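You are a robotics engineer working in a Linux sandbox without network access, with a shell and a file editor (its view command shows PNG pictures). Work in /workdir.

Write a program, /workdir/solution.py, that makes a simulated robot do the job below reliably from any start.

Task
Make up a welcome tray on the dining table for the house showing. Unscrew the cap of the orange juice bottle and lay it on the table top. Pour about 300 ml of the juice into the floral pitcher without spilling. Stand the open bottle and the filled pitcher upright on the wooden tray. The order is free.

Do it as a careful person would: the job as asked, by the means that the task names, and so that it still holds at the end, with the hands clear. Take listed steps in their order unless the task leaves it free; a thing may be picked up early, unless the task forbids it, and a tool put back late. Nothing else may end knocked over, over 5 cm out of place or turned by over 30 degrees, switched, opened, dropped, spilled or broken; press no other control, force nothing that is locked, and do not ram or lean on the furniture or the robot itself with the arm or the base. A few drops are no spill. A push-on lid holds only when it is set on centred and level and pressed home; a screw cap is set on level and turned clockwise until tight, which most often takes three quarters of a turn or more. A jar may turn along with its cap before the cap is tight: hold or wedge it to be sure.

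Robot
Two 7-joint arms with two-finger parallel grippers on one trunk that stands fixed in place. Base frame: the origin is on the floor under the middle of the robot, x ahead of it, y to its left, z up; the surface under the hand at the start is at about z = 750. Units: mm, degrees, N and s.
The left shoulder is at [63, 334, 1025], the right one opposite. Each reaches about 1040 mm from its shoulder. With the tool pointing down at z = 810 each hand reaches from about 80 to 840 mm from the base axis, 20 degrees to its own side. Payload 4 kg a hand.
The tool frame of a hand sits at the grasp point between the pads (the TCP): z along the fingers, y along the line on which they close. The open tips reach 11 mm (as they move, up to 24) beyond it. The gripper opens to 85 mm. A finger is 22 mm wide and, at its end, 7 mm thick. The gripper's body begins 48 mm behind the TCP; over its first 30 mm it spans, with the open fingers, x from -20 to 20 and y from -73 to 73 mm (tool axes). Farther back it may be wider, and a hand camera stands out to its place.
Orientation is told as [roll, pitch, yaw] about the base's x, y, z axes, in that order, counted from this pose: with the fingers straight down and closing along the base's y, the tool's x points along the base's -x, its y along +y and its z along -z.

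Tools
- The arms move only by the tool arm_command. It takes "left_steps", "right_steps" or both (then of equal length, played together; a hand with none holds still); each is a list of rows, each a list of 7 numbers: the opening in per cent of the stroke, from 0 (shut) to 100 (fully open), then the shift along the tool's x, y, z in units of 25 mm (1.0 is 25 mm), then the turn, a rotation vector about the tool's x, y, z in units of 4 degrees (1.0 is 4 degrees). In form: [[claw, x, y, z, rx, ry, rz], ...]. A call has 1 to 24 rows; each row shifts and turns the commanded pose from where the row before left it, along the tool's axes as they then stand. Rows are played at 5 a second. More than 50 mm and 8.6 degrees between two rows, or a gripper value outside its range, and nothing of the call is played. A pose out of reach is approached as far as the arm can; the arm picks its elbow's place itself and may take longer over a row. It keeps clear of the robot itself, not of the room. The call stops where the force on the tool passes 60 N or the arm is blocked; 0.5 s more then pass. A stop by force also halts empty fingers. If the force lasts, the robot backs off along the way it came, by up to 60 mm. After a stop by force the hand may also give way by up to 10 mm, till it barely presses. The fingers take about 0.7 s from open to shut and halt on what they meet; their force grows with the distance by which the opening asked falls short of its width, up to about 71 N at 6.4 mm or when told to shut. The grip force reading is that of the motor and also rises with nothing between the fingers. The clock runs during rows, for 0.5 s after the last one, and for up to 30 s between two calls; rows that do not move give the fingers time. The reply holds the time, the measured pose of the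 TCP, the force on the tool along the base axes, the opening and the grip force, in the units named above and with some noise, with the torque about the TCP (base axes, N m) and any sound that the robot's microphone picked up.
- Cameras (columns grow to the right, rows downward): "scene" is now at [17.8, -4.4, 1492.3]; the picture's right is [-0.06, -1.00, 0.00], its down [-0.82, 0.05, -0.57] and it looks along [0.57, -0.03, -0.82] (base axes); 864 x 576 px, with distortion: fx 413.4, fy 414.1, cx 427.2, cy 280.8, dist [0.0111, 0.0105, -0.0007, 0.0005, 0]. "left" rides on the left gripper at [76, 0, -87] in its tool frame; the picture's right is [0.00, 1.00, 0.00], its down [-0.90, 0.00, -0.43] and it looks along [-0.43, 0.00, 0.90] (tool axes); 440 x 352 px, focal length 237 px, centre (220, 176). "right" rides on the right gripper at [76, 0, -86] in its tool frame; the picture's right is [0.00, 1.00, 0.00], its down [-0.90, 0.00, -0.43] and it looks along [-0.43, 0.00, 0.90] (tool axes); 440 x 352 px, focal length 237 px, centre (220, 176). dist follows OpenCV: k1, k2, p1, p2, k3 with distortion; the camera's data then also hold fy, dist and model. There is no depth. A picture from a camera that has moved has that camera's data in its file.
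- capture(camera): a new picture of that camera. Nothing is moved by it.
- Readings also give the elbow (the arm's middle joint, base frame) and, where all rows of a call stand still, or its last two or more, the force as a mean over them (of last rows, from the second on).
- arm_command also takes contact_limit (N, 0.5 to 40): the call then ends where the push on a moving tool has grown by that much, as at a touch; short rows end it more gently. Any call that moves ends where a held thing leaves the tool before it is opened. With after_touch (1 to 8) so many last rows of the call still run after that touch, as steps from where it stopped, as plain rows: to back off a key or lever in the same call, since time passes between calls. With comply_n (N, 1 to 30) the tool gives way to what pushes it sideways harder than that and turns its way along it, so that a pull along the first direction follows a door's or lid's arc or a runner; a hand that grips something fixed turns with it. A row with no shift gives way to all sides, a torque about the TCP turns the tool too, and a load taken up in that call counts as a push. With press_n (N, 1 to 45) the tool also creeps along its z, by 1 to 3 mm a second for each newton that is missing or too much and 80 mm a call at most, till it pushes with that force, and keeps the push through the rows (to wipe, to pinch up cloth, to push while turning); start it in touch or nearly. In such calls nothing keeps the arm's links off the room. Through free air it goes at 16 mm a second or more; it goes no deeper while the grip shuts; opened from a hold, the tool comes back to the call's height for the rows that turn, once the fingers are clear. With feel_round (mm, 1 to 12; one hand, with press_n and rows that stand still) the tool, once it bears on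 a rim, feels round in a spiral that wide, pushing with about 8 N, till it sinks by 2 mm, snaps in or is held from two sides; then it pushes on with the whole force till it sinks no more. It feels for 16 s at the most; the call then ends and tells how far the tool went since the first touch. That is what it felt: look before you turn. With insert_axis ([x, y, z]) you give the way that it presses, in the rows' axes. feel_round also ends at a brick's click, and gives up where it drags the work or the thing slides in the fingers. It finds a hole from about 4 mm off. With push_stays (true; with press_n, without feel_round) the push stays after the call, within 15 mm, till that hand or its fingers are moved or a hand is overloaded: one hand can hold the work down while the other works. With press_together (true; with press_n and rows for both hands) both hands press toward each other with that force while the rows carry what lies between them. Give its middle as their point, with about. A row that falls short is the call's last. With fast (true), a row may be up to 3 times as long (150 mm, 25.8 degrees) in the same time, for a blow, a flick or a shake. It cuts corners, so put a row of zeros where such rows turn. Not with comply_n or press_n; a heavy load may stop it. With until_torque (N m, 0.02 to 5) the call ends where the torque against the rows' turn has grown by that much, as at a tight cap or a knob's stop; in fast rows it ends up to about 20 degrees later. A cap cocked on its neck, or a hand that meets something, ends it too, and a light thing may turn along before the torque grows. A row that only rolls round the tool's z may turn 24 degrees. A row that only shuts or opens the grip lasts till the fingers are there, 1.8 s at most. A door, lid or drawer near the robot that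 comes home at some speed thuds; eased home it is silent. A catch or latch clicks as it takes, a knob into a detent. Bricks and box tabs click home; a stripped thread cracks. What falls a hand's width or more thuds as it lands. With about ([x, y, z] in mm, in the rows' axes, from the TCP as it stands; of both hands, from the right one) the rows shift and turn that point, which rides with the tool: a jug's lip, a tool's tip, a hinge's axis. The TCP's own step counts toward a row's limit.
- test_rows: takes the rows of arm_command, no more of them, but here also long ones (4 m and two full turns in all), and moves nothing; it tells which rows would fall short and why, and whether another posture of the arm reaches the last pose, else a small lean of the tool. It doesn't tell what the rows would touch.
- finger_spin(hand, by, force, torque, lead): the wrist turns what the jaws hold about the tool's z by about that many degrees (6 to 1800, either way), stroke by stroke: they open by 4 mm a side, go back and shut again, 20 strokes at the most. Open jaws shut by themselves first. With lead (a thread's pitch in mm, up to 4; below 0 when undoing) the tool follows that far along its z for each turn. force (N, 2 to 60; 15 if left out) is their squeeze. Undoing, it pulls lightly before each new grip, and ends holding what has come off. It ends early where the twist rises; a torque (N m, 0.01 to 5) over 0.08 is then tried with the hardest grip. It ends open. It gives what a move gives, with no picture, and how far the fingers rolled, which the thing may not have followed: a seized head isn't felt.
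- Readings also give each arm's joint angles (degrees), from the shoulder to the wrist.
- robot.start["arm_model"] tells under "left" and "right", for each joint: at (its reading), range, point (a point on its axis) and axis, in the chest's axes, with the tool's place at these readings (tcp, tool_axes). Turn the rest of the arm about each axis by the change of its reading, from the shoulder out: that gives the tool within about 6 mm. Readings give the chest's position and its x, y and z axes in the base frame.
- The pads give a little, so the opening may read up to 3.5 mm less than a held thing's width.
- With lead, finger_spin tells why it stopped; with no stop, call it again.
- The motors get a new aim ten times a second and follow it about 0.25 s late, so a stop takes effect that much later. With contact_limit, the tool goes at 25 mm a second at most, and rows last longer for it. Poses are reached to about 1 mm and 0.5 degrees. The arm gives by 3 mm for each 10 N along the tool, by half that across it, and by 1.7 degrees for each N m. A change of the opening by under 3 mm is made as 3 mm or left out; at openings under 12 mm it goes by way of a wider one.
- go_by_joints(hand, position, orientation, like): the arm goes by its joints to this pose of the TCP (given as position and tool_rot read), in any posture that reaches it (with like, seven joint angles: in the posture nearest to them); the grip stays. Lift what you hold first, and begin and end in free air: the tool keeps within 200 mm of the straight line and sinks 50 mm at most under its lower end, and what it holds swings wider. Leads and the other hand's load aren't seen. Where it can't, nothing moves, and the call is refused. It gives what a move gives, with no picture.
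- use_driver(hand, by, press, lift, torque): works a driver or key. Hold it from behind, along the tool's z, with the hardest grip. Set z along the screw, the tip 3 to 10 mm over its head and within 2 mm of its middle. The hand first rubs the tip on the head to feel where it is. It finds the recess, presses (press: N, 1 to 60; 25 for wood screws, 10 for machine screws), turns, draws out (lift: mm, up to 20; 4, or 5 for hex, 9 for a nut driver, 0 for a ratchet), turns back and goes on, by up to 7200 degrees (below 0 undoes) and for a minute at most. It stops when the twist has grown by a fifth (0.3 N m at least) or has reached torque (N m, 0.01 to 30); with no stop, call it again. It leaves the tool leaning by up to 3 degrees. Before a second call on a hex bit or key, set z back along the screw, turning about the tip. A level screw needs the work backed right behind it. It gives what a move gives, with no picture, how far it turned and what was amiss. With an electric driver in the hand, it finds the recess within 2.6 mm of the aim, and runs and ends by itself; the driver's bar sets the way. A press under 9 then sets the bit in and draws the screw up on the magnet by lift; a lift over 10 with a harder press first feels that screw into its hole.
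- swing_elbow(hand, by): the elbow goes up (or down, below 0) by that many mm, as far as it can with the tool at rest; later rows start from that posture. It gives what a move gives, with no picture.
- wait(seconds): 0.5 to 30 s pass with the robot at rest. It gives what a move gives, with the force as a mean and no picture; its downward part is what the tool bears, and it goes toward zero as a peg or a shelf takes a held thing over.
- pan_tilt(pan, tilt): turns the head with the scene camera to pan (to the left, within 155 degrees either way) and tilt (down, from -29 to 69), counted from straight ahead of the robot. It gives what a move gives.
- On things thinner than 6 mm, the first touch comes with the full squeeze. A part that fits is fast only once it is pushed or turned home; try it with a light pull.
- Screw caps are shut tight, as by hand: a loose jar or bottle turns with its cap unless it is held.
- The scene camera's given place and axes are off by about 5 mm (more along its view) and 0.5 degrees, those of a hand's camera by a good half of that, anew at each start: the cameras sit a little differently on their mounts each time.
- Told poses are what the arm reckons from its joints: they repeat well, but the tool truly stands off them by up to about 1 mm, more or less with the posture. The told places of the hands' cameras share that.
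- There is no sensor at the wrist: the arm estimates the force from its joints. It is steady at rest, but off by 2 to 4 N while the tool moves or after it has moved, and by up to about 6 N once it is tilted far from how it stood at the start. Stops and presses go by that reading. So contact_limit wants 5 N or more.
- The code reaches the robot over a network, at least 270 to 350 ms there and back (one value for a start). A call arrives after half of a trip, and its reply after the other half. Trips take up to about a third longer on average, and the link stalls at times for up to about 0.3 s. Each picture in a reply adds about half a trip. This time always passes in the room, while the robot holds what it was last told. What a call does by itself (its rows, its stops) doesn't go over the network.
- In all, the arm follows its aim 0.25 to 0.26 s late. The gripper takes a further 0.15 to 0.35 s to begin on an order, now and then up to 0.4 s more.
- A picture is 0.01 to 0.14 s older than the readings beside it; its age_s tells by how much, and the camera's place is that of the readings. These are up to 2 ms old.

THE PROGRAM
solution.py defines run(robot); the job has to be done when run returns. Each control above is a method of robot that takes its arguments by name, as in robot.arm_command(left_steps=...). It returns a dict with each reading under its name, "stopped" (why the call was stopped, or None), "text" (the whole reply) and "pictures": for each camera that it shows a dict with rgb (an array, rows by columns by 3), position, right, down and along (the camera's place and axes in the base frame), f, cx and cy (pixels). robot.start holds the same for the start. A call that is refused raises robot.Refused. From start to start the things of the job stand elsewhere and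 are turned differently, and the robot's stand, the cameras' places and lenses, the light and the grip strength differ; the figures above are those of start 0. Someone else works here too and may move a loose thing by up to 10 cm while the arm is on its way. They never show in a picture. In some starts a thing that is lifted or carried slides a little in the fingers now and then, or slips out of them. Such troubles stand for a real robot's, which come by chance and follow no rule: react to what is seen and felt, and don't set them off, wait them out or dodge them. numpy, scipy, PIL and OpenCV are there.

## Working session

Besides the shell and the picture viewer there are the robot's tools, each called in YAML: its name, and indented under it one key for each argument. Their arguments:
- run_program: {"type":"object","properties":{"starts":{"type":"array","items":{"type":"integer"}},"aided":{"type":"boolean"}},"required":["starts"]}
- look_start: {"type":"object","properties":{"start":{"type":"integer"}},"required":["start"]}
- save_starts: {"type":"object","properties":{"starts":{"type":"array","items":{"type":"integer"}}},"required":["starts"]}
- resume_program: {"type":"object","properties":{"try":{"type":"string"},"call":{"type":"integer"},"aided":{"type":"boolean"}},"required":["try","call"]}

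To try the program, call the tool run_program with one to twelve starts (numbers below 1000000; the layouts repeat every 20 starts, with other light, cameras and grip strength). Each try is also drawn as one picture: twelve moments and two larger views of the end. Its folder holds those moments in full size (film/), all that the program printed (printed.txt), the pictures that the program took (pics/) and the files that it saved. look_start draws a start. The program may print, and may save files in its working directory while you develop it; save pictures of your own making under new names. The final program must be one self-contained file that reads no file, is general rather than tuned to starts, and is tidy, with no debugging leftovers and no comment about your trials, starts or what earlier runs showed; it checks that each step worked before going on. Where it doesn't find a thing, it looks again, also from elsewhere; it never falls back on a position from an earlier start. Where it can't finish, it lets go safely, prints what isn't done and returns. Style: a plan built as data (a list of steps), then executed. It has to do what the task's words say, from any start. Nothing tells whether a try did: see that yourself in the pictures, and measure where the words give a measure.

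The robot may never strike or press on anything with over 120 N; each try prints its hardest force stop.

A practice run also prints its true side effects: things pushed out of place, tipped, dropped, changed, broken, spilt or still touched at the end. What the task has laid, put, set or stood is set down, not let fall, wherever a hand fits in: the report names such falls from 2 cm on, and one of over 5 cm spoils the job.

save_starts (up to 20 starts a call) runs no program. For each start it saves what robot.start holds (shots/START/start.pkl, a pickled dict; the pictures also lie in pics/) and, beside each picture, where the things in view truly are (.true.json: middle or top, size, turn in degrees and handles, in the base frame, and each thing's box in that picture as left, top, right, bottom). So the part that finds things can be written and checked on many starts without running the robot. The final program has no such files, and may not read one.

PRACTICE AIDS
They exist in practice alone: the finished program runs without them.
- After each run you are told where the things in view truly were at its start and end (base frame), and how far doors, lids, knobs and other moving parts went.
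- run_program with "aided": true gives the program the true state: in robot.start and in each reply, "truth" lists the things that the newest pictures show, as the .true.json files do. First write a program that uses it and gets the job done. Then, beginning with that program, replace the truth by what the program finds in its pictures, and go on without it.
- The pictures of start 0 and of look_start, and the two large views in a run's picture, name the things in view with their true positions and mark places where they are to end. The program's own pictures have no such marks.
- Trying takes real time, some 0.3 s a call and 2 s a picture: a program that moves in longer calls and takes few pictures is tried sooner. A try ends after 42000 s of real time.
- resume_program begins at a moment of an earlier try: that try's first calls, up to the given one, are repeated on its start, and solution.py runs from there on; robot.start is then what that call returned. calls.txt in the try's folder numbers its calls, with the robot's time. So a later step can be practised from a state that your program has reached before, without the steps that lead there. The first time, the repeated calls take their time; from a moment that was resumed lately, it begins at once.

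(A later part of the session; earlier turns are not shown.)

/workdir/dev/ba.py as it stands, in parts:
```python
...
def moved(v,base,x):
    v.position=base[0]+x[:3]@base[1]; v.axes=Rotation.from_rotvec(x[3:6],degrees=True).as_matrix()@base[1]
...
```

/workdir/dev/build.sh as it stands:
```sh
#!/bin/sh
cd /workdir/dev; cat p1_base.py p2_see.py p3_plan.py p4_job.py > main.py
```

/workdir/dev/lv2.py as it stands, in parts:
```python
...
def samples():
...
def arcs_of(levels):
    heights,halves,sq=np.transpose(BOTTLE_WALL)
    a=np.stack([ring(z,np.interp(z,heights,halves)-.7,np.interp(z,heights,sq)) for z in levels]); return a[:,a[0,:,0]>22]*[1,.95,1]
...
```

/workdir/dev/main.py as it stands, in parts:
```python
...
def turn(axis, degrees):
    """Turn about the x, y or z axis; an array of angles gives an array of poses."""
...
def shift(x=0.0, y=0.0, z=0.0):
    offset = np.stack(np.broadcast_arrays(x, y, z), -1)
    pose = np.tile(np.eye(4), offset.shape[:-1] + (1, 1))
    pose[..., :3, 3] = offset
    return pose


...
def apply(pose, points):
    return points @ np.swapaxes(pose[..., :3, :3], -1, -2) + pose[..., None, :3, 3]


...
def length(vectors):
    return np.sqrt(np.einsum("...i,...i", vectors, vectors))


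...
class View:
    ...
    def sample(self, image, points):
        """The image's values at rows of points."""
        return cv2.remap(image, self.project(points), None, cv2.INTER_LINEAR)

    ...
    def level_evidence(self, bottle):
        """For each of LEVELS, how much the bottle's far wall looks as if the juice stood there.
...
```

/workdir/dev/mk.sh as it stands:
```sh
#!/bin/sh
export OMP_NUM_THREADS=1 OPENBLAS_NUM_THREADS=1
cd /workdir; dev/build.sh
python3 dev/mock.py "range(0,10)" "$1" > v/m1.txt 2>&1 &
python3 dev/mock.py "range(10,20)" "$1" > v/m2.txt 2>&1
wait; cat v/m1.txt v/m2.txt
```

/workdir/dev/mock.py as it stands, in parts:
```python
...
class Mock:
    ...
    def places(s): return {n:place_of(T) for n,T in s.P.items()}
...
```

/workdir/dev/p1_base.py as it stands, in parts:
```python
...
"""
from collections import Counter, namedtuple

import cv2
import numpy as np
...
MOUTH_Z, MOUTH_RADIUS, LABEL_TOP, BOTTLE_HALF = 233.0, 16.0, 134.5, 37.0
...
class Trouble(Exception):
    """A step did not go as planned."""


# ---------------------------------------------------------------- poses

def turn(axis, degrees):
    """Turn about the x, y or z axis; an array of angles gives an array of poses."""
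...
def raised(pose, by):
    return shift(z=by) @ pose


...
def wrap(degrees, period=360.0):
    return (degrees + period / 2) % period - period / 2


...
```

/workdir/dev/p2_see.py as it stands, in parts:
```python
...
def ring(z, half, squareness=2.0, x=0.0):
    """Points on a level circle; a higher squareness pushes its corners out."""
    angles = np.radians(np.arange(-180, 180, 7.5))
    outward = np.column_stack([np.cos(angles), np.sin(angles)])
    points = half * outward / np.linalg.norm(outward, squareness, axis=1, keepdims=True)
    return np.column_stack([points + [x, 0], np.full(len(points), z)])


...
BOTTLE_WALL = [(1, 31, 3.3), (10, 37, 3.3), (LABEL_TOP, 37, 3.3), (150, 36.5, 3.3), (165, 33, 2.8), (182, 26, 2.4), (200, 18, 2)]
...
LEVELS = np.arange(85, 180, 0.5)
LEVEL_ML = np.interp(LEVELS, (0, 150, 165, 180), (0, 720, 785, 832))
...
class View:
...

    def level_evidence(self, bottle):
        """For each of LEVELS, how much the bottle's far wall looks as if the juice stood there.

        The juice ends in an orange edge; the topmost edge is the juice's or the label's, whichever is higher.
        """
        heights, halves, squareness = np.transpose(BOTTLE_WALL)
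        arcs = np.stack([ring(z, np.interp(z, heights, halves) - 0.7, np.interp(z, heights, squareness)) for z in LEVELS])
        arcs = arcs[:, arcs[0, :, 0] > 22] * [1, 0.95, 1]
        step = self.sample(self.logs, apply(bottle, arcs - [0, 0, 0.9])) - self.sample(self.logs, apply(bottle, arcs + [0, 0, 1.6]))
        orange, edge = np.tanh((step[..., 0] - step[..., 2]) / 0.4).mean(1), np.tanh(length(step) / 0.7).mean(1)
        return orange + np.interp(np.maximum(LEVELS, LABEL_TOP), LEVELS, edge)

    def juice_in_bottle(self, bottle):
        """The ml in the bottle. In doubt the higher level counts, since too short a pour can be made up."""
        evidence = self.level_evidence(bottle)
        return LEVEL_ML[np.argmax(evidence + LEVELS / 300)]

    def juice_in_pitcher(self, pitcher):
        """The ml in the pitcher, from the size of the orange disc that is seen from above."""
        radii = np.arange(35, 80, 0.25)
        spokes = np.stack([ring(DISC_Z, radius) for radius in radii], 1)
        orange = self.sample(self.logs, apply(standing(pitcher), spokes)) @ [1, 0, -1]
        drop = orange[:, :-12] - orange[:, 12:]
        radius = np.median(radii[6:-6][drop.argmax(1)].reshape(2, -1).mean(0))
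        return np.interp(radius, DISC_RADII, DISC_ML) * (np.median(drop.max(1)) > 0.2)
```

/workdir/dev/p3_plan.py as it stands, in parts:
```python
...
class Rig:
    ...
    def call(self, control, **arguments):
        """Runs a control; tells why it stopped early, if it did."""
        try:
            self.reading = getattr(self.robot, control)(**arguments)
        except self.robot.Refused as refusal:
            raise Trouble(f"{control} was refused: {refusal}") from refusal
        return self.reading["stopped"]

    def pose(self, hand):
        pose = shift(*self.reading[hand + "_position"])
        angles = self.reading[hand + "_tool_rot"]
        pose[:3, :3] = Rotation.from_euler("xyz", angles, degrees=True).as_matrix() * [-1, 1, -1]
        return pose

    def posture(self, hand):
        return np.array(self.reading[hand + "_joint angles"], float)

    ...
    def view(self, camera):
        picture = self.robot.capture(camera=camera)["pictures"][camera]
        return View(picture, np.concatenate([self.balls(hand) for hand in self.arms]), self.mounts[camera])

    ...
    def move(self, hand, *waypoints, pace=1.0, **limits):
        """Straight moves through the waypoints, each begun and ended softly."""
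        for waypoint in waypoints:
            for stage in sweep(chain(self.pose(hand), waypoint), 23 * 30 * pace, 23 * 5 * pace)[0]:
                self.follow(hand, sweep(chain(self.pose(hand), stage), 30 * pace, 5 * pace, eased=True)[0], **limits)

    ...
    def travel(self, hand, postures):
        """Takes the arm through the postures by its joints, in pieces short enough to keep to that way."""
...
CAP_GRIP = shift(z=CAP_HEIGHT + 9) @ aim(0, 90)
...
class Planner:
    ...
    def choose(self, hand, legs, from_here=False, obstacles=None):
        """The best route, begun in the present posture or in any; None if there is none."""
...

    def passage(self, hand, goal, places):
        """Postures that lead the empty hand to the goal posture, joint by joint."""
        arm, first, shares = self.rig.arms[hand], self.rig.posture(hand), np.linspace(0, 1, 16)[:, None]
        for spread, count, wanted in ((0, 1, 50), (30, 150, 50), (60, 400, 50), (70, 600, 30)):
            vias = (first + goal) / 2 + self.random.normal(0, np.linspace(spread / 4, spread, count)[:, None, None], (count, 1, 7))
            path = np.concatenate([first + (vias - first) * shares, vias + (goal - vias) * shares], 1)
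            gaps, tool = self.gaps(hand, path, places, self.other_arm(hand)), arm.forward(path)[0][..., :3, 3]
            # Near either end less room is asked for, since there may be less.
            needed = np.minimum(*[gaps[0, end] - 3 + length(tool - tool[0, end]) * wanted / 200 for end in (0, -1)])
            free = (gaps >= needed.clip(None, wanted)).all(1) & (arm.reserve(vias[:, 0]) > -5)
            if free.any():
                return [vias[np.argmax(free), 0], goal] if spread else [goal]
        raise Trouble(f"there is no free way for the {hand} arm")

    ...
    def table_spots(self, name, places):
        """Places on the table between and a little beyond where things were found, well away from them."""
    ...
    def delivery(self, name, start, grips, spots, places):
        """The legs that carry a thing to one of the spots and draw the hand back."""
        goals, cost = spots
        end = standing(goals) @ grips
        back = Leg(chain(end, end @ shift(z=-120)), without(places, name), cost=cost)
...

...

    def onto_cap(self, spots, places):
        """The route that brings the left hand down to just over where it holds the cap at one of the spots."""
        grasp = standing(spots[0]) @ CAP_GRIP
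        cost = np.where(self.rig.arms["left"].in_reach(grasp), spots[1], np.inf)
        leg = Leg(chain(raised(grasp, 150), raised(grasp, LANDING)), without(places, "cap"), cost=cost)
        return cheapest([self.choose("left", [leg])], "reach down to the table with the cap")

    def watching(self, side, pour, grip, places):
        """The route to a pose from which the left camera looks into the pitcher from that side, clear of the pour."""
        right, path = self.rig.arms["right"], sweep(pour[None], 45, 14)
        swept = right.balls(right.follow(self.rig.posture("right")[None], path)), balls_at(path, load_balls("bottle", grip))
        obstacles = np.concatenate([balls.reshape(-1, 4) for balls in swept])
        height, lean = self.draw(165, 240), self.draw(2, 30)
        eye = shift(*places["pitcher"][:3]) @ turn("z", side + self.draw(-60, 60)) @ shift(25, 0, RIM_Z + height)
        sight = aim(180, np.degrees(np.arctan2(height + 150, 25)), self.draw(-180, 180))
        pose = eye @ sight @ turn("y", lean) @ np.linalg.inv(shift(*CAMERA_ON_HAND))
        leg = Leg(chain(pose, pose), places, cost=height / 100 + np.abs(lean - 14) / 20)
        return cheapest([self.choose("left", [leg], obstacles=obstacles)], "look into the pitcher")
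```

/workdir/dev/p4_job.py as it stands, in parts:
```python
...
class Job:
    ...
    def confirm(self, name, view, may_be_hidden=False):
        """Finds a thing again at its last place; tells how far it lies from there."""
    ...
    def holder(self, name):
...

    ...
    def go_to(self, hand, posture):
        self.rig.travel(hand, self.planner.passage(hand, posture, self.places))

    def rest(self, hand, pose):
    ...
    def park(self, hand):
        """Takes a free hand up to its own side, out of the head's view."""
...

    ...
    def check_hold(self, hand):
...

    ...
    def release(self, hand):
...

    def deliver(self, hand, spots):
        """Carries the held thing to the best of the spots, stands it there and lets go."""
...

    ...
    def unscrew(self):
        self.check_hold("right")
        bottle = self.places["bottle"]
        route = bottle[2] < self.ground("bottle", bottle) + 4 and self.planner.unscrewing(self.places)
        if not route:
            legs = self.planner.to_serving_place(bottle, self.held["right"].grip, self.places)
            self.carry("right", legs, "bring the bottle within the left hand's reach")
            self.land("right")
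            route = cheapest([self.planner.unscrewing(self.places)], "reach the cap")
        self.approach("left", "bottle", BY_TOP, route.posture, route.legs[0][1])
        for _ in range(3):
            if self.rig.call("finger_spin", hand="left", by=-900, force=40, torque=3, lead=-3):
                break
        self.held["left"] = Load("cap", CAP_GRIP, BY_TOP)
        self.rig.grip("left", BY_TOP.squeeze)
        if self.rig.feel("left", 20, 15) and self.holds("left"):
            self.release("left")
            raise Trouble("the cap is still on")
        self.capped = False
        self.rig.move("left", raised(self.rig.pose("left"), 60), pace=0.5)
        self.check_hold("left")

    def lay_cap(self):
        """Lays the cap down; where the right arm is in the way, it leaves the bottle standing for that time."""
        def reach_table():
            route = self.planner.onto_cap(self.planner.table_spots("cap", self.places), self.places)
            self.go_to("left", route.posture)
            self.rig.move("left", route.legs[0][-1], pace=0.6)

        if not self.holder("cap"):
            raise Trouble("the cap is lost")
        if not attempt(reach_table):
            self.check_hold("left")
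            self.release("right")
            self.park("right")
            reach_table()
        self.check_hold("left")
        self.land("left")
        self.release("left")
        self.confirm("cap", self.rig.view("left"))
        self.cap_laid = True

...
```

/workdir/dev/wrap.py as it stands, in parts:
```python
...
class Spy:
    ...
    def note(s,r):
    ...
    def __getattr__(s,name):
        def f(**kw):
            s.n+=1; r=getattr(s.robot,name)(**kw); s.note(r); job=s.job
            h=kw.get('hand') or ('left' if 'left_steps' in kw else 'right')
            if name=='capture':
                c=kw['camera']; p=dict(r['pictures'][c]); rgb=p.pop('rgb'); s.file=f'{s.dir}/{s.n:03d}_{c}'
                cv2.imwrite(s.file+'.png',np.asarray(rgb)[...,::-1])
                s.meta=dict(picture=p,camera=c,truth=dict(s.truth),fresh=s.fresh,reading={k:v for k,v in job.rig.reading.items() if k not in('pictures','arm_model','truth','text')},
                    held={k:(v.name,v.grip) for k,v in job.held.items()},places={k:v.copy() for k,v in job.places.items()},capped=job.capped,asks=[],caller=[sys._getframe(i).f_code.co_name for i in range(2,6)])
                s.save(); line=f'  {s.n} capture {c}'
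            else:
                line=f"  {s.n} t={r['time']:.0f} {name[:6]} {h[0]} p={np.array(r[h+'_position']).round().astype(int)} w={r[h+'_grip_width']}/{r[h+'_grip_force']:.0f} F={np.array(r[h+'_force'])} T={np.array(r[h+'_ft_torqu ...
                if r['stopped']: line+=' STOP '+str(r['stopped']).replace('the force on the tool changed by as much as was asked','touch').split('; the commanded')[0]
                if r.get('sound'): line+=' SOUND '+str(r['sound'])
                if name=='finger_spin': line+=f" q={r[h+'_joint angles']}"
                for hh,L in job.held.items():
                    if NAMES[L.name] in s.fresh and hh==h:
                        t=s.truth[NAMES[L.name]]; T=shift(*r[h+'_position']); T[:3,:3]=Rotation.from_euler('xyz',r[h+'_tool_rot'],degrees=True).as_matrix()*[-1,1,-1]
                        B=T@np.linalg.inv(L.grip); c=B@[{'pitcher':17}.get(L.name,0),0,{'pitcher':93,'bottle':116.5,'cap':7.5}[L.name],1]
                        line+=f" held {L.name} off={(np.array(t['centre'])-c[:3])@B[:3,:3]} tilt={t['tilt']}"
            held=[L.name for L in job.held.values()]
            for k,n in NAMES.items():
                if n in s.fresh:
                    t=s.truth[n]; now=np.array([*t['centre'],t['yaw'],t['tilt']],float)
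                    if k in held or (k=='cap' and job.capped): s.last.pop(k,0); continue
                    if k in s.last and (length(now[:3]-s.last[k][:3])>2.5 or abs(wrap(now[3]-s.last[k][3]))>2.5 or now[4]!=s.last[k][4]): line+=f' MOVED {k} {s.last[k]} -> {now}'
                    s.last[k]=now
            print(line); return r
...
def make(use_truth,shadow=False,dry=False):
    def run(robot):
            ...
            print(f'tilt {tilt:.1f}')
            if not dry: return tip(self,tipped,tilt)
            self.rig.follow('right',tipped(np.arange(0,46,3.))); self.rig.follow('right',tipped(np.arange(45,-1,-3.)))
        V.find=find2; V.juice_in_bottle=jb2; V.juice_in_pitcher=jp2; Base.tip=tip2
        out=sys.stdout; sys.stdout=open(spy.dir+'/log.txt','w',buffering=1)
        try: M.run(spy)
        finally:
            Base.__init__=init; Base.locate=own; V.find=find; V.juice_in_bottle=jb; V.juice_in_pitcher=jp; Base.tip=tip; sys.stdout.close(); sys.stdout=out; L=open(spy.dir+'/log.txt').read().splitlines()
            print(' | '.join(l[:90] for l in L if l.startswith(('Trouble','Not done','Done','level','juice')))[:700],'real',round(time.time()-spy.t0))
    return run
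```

```bash
cd /workdir/dev; cat > lv4.py <<'E'
from lv2 import *
S=samples(); A0=arcs_of(LEVELS)
truth={n:LEVELS[v.level_evidence(B).argmax()] for n,v,B,m in S}
def ev(v,B,w_edge=.6,lo=.12,hi=.35,k=.3,mm=10,dn=.9,up=1.6,cut=0,w_r=0,gate=0,lag=0):
    logs=v.logs; A=A0[:,cut:A0.shape[1]-cut]
    below=v.sample(logs,apply(B,A-[0,0,dn])); step=below-v.sample(logs,apply(B,A+[0,0,up]))
    red=below[...,0]; off=np.interp(np.median(red[:20],0)-red,[lo,hi],[0,1])
    orange,edge=(np.tanh((step[...,0]-step[...,2])/k)*(1-gate*off)).mean(1),np.tanh(length(step)/.7).mean(1)
    rough=np.cumsum(np.interp(np.abs(red[4:]-red[:-4]),[.04,.15],[0,1]).mean(1))*.5/4; rough=np.r_[np.zeros(4+lag),rough][:len(LEVELS)]
    return orange+w_edge*np.interp(np.maximum(LEVELS,LABEL_TOP),LEVELS,edge)-np.cumsum(off.mean(1))*.5/mm-w_r*rough
rng=np.random.default_rng(0); P=[np.eye(4)]+[shift(*rng.uniform(-1.5,1.5,2),0)@turn('z',rng.uniform(-2.5,2.5)) for _ in range(6)]
def test(show=False,**kw):
    M=[];E=[]
    for n,v,B,m in S:
        near=np.abs(LEVELS-truth[n])<=7; mm=[]
        for p in P:
            e=ev(v,B@p,**kw); mm.append(e[near].max()-e[~near].max()); E.append(LEVELS[e.argmax()]-truth[n])
        e=ev(v,B,**kw); M.append(min(mm))
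        if show: print(n,truth[n],LEVELS[e.argmax()],round(e.max(),2),LEVELS[~near][e[~near].argmax()],round(e[~near].max(),2),round(min(mm),2))
    print(kw,np.sort(M)[:6].round(2).tolist(),np.mean(E).round(2),np.abs(E).max())
if __name__=='__main__':
    test(True)
    for kw in (dict(cut=1),dict(cut=2),dict(cut=3),dict(w_r=.3,lag=3),dict(w_r=.6,lag=3),dict(gate=1),dict(w_edge=.3),dict(w_edge=.3,cut=2,k=.2),dict(w_edge=0,cut=2),dict(dn=.6,up=1.2,cut=2),dict(cut=2,w_edge=.3,gate=.5,k=.25)): test(**kw)
E
python3 lv4.py
```

```text
010_1 115.0 115.0 1.06 85.0 0.51 0.44
010_2 135.5 135.5 1.17 128.0 0.72 0.34
010_4 128.5 128.5 1.1 110.0 0.5 0.57
010_5 138.5 138.5 1.49 108.5 0.55 0.81
010_6 125.0 125.0 1.21 134.5 0.58 0.5
010_7 156.0 156.0 1.15 105.5 0.36 0.73
010_8 139.5 139.5 1.06 132.0 0.26 0.65
010_9 147.5 148.0 1.26 102.0 0.18 1.03
011_100 154.0 154.5 0.59 118.5 0.21 0.27
011_103 132.5 132.5 0.81 102.0 0.53 0.21
011_110 111.0 111.0 1.1 103.5 0.44 0.62
011_111 148.5 148.5 0.46 129.5 0.04 0.41
011_112 118.5 118.0 0.94 85.0 0.38 0.54
011_113 113.0 113.0 1.01 85.0 0.62 0.27
011_114 129.0 129.0 0.87 91.5 0.47 0.31
011_115 128.5 128.5 0.89 105.0 0.24 0.56
011_116 149.0 149.0 1.15 104.5 0.22 0.91
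011_117 131.0 130.5 0.96 100.0 0.73 0.23
011_118 141.0 141.0 0.99 130.0 0.17 0.72
011_119 140.5 141.0 0.86 86.5 0.15 0.68
{} [0.21, 0.23, 0.27, 0.27, 0.31, 0.34] -0.1 1.5
{'cut': 1} [0.27, 0.32, 0.36, 0.4, 0.42, 0.44] -0.04 1.5
{'cut': 2} [0.26, 0.46, 0.51, 0.52, 0.53, 0.55] -0.04 1.5
{'cut': 3} [0.27, 0.5, 0.5, 0.53, 0.59, 0.59] 0.03 1.5
{'w_r': 0.3, 'lag': 3} [0.2, 0.23, 0.23, 0.27, 0.3, 0.33] -0.12 1.5
{'w_r': 0.6, 'lag': 3} [0.19, 0.19, 0.21, 0.26, 0.29, 0.31] -0.16 1.5
{'gate': 1} [0.12, 0.19, 0.21, 0.24, 0.27, 0.29] -0.28 1.5
{'w_edge': 0.3} [0.07, 0.21, 0.23, 0.27, 0.27, 0.31] -0.08 1.5
{'w_edge': 0.3, 'cut': 2, 'k': 0.2} [0.02, 0.39, 0.41, 0.46, 0.48, 0.52] -0.09 1.5
{'w_edge': 0, 'cut': 2} [-0.14, 0.2, 0.37, 0.46, 0.5, 0.51] -1.04 36.0
{'dn': 0.6, 'up': 1.2, 'cut': 2} [0.36, 0.45, 0.47, 0.49, 0.52, 0.55] -0.08 1.5
{'cut': 2, 'w_edge': 0.3, 'gate': 0.5, 'k': 0.25} [0.05, 0.36, 0.42, 0.43, 0.48, 0.48] -0.16 1.5
```

```bash
cd /workdir/dev; cat > lv5.py <<'E'
from lv4 import *
print(A0.shape,A0[0,:,0].round())
for kw in (dict(w_edge=1),dict(w_edge=.8,k=.2),dict(w_edge=.8,k=.2,cut=3),dict(w_edge=.8,k=.2,mm=6),dict(w_edge=.8,k=.2,mm=15),dict(w_edge=.8,k=.2,up=1.0,dn=.5),dict(w_edge=.8,k=.2,up=1.5,dn=.5),dict(w_edge=.8,k=.15)): test(**{**dict(dn=.6,up=1.2,cut=2),**kw})
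E
python3 lv5.py
```

```text
(190, 15, 3) [25. 29. 33. 35. 36. 36. 36. 36. 36. 36. 36. 35. 33. 29. 25.]
{'dn': 0.6, 'up': 1.2, 'cut': 2, 'w_edge': 1} [0.45, 0.49, 0.52, 0.55, 0.58, 0.6] -0.09 1.5
{'dn': 0.6, 'up': 1.2, 'cut': 2, 'w_edge': 0.8, 'k': 0.2} [0.45, 0.5, 0.54, 0.57, 0.57, 0.57] -0.14 1.5
{'dn': 0.6, 'up': 1.2, 'cut': 3, 'w_edge': 0.8, 'k': 0.2} [0.49, 0.52, 0.53, 0.54, 0.56, 0.59] -0.09 1.5
{'dn': 0.6, 'up': 1.2, 'cut': 2, 'w_edge': 0.8, 'k': 0.2, 'mm': 6} [0.45, 0.49, 0.53, 0.53, 0.56, 0.59] -0.16 1.5
{'dn': 0.6, 'up': 1.2, 'cut': 2, 'w_edge': 0.8, 'k': 0.2, 'mm': 15} [0.34, 0.45, 0.46, 0.51, 0.54, 0.57] -0.11 1.5
{'dn': 0.5, 'up': 1.0, 'cut': 2, 'w_edge': 0.8, 'k': 0.2} [0.47, 0.49, 0.56, 0.56, 0.57, 0.57] -0.07 1.5
{'dn': 0.5, 'up': 1.5, 'cut': 2, 'w_edge': 0.8, 'k': 0.2} [0.47, 0.5, 0.52, 0.56, 0.56, 0.58] -0.32 1.5
{'dn': 0.6, 'up': 1.2, 'cut': 2, 'w_edge': 0.8, 'k': 0.15} [0.44, 0.49, 0.49, 0.54, 0.55, 0.55] -0.18 1.5
```

```bash
cd /workdir; python3 - <<'E'
p='/workdir/dev/p2_see.py'; s=open(p).read()
old=s[s.index('    def level_evidence(self, bottle):'):s.index('    def juice_in_pitcher(self, pitcher):')]
new='''    def level_evidence(self, bottle):
        """For each of LEVELS, how much the bottle's far wall looks as if the juice stood there.

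        The surface may glare, but it is evenly bright in red and ends in an orange line. The topmost edge is
        the juice's or the label's, whichever is higher.
        """
        heights, halves, squareness = np.transpose(BOTTLE_WALL)
        arcs = np.stack([ring(z, np.interp(z, heights, halves) - 0.7, np.interp(z, heights, squareness)) for z in LEVELS])
        arcs = arcs[:, arcs[0, :, 0] > 31] * [1, 0.95, 1]
        below, above = (self.sample(self.logs, apply(bottle, arcs + [0, 0, z])) for z in (-0.6, 1.2))
        orange, edge = np.tanh((below - above) @ [1, 0, -1] / 0.3).mean(1), np.tanh(length(below - above) / 0.7).mean(1)
        dull = np.interp(np.median(below[:20, :, 0], 0) - below[..., 0], (0.12, 0.35), (0, 1)).mean(1)
        return orange + np.interp(np.maximum(LEVELS, LABEL_TOP), LEVELS, edge) - np.cumsum(dull) / 20

    def juice_in_bottle(self, bottle):
        return LEVEL_ML[self.level_evidence(bottle).argmax()]

'''
s=s.replace(old,new); open(p,'w').write(s)

p='/workdir/dev/p3_plan.py'; s=open(p).read()
old=s[s.index('    def onto_cap(self'):s.index('    def watching(self')]
s=s.replace(old,'')
s=s.replace('''    def passage(self, hand, goal, places):
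        """Postures that lead the empty hand to the goal posture, joint by joint."""''','''    def passage(self, hand, goal, places, detour):
        """Postures that lead the empty hand to the goal posture, joint by joint; directly unless a detour is wanted."""''')
s=s.replace("(60, 400, 50), (70, 600, 30)):","(60, 400, 50), (70, 600, 30))[detour:]:")
s=s.replace('''                return [vias[np.argmax(free), 0], goal] if spread else [goal]''','''                way = length(np.diff(tool[free], axis=1)).sum(1) + 3 * length(np.diff(path[free], axis=1)).sum(1)
                return [vias[free][way.argmin(), 0], goal] if spread else [goal]''')
s=s.replace('''            raise Trouble(f"{control} was refused: {refusal}") from refusal''','''            raise Refusal(f"{control} was refused: {refusal}") from refusal''')
open(p,'w').write(s)

p='/workdir/dev/p1_base.py'; s=open(p).read()
s=s.replace('''    """A step did not go as planned."""
''','''    """A step did not go as planned."""


class Refusal(Trouble):
    """The robot refused a call, and nothing moved."""
''')
s=s.replace("from collections import Counter, namedtuple\n","from collections import Counter, namedtuple\nfrom contextlib import suppress\n")
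open(p,'w').write(s)

p='/workdir/dev/p4_job.py'; s=open(p).read()
s=s.replace('''        self.rig.travel(hand, self.planner.passage(hand, posture, self.places))
''','''        for detour in (False, True, True):
            with suppress(Refusal):
                return self.rig.travel(hand, self.planner.passage(hand, posture, self.places, detour))
        raise Trouble(f"the robot finds no way for the {hand} arm")
''')
old=s[s.index('    def lay_cap(self):'):s.index('        self.confirm("cap", self.rig.view("left"))')]
new='''    def lay_cap(self):
        """Lays the cap down; where the right arm is in the way, it leaves the bottle standing for that time."""
        if not self.holder("cap"):
            raise Trouble("the cap is lost")
        spots = self.planner.table_spots("cap", self.places)
        legs = self.planner.delivery("cap", self.places["cap"], CAP_GRIP, spots, self.places)
        if "right" in self.held and not self.planner.choose("left", legs, from_here=True):
            self.release("right")
            self.park("right")
        self.deliver("left", spots)
'''
s=s.replace(old,new)
s=s.replace('''        self.rig.move("left", raised(self.rig.pose("left"), 60), pace=0.5)
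        self.check_hold("left")
''','''        clear, unwinding = raised(self.rig.pose("left"), 25), (route.posture - self.rig.posture("left"))[6]
        self.rig.move("left", clear, clear @ turn("z", unwinding / 2), clear @ turn("z", unwinding), pace=1.1)
        self.check_hold("left")
''')
open(p,'w').write(s)

p='/workdir/dev/wrap.py'; s=open(p).read()
s=s.replace("            s.n+=1; r=getattr(s.robot,name)(**kw); s.note(r); job=s.job\n","""            try: r=getattr(s.robot,name)(**kw)
            except s.Refused as e:
                print('REFUSED',name,e,np.array(kw.get('like',0)),'from',s.job.rig.posture(kw.get('hand','left')),np.array(kw.get('position',0))); raise
            s.n+=1; s.note(r); job=s.job
""")
s=s.replace("('Trouble','Not done','Done','level','juice')","('Trouble','Not done','Done','level','juice','REFUSED')")
open(p,'w').write(s)
E
grep -n "unwinding" dev/p4_old.txt; time dev/mk.sh "[0,1,2,3]" > v/m.txt; grep -B1 Trouble v/m.txt | cut -c1-220; grep -c Done v/m.txt
```

```text
214:        unwinding = turn("z", (route.posture - self.rig.posture("left"))[6] / 2)
215:        self.rig.move("left", self.rig.pose("left") @ unwinding, self.rig.pose("left") @ unwinding @ unwinding, pace=1.1)
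9 2 Done, with about 300 m t=204 calls=83 cpu=5 res=7 d=201 room=122,115 l3.2/0.1s r3.4/0.1s l1.2/0.1s l0.1/0.0s r2.8/0.4s l0.1/0.0s l4.4/0.4s l4.4/0.4s r2.0/0.4s l4.7/0.0s r0.6/0.1s
     ['Trouble: there is no free way for the left arm'] 
80
real	2m31.438s
user	4m46.469s
sys	0m7.605s
```

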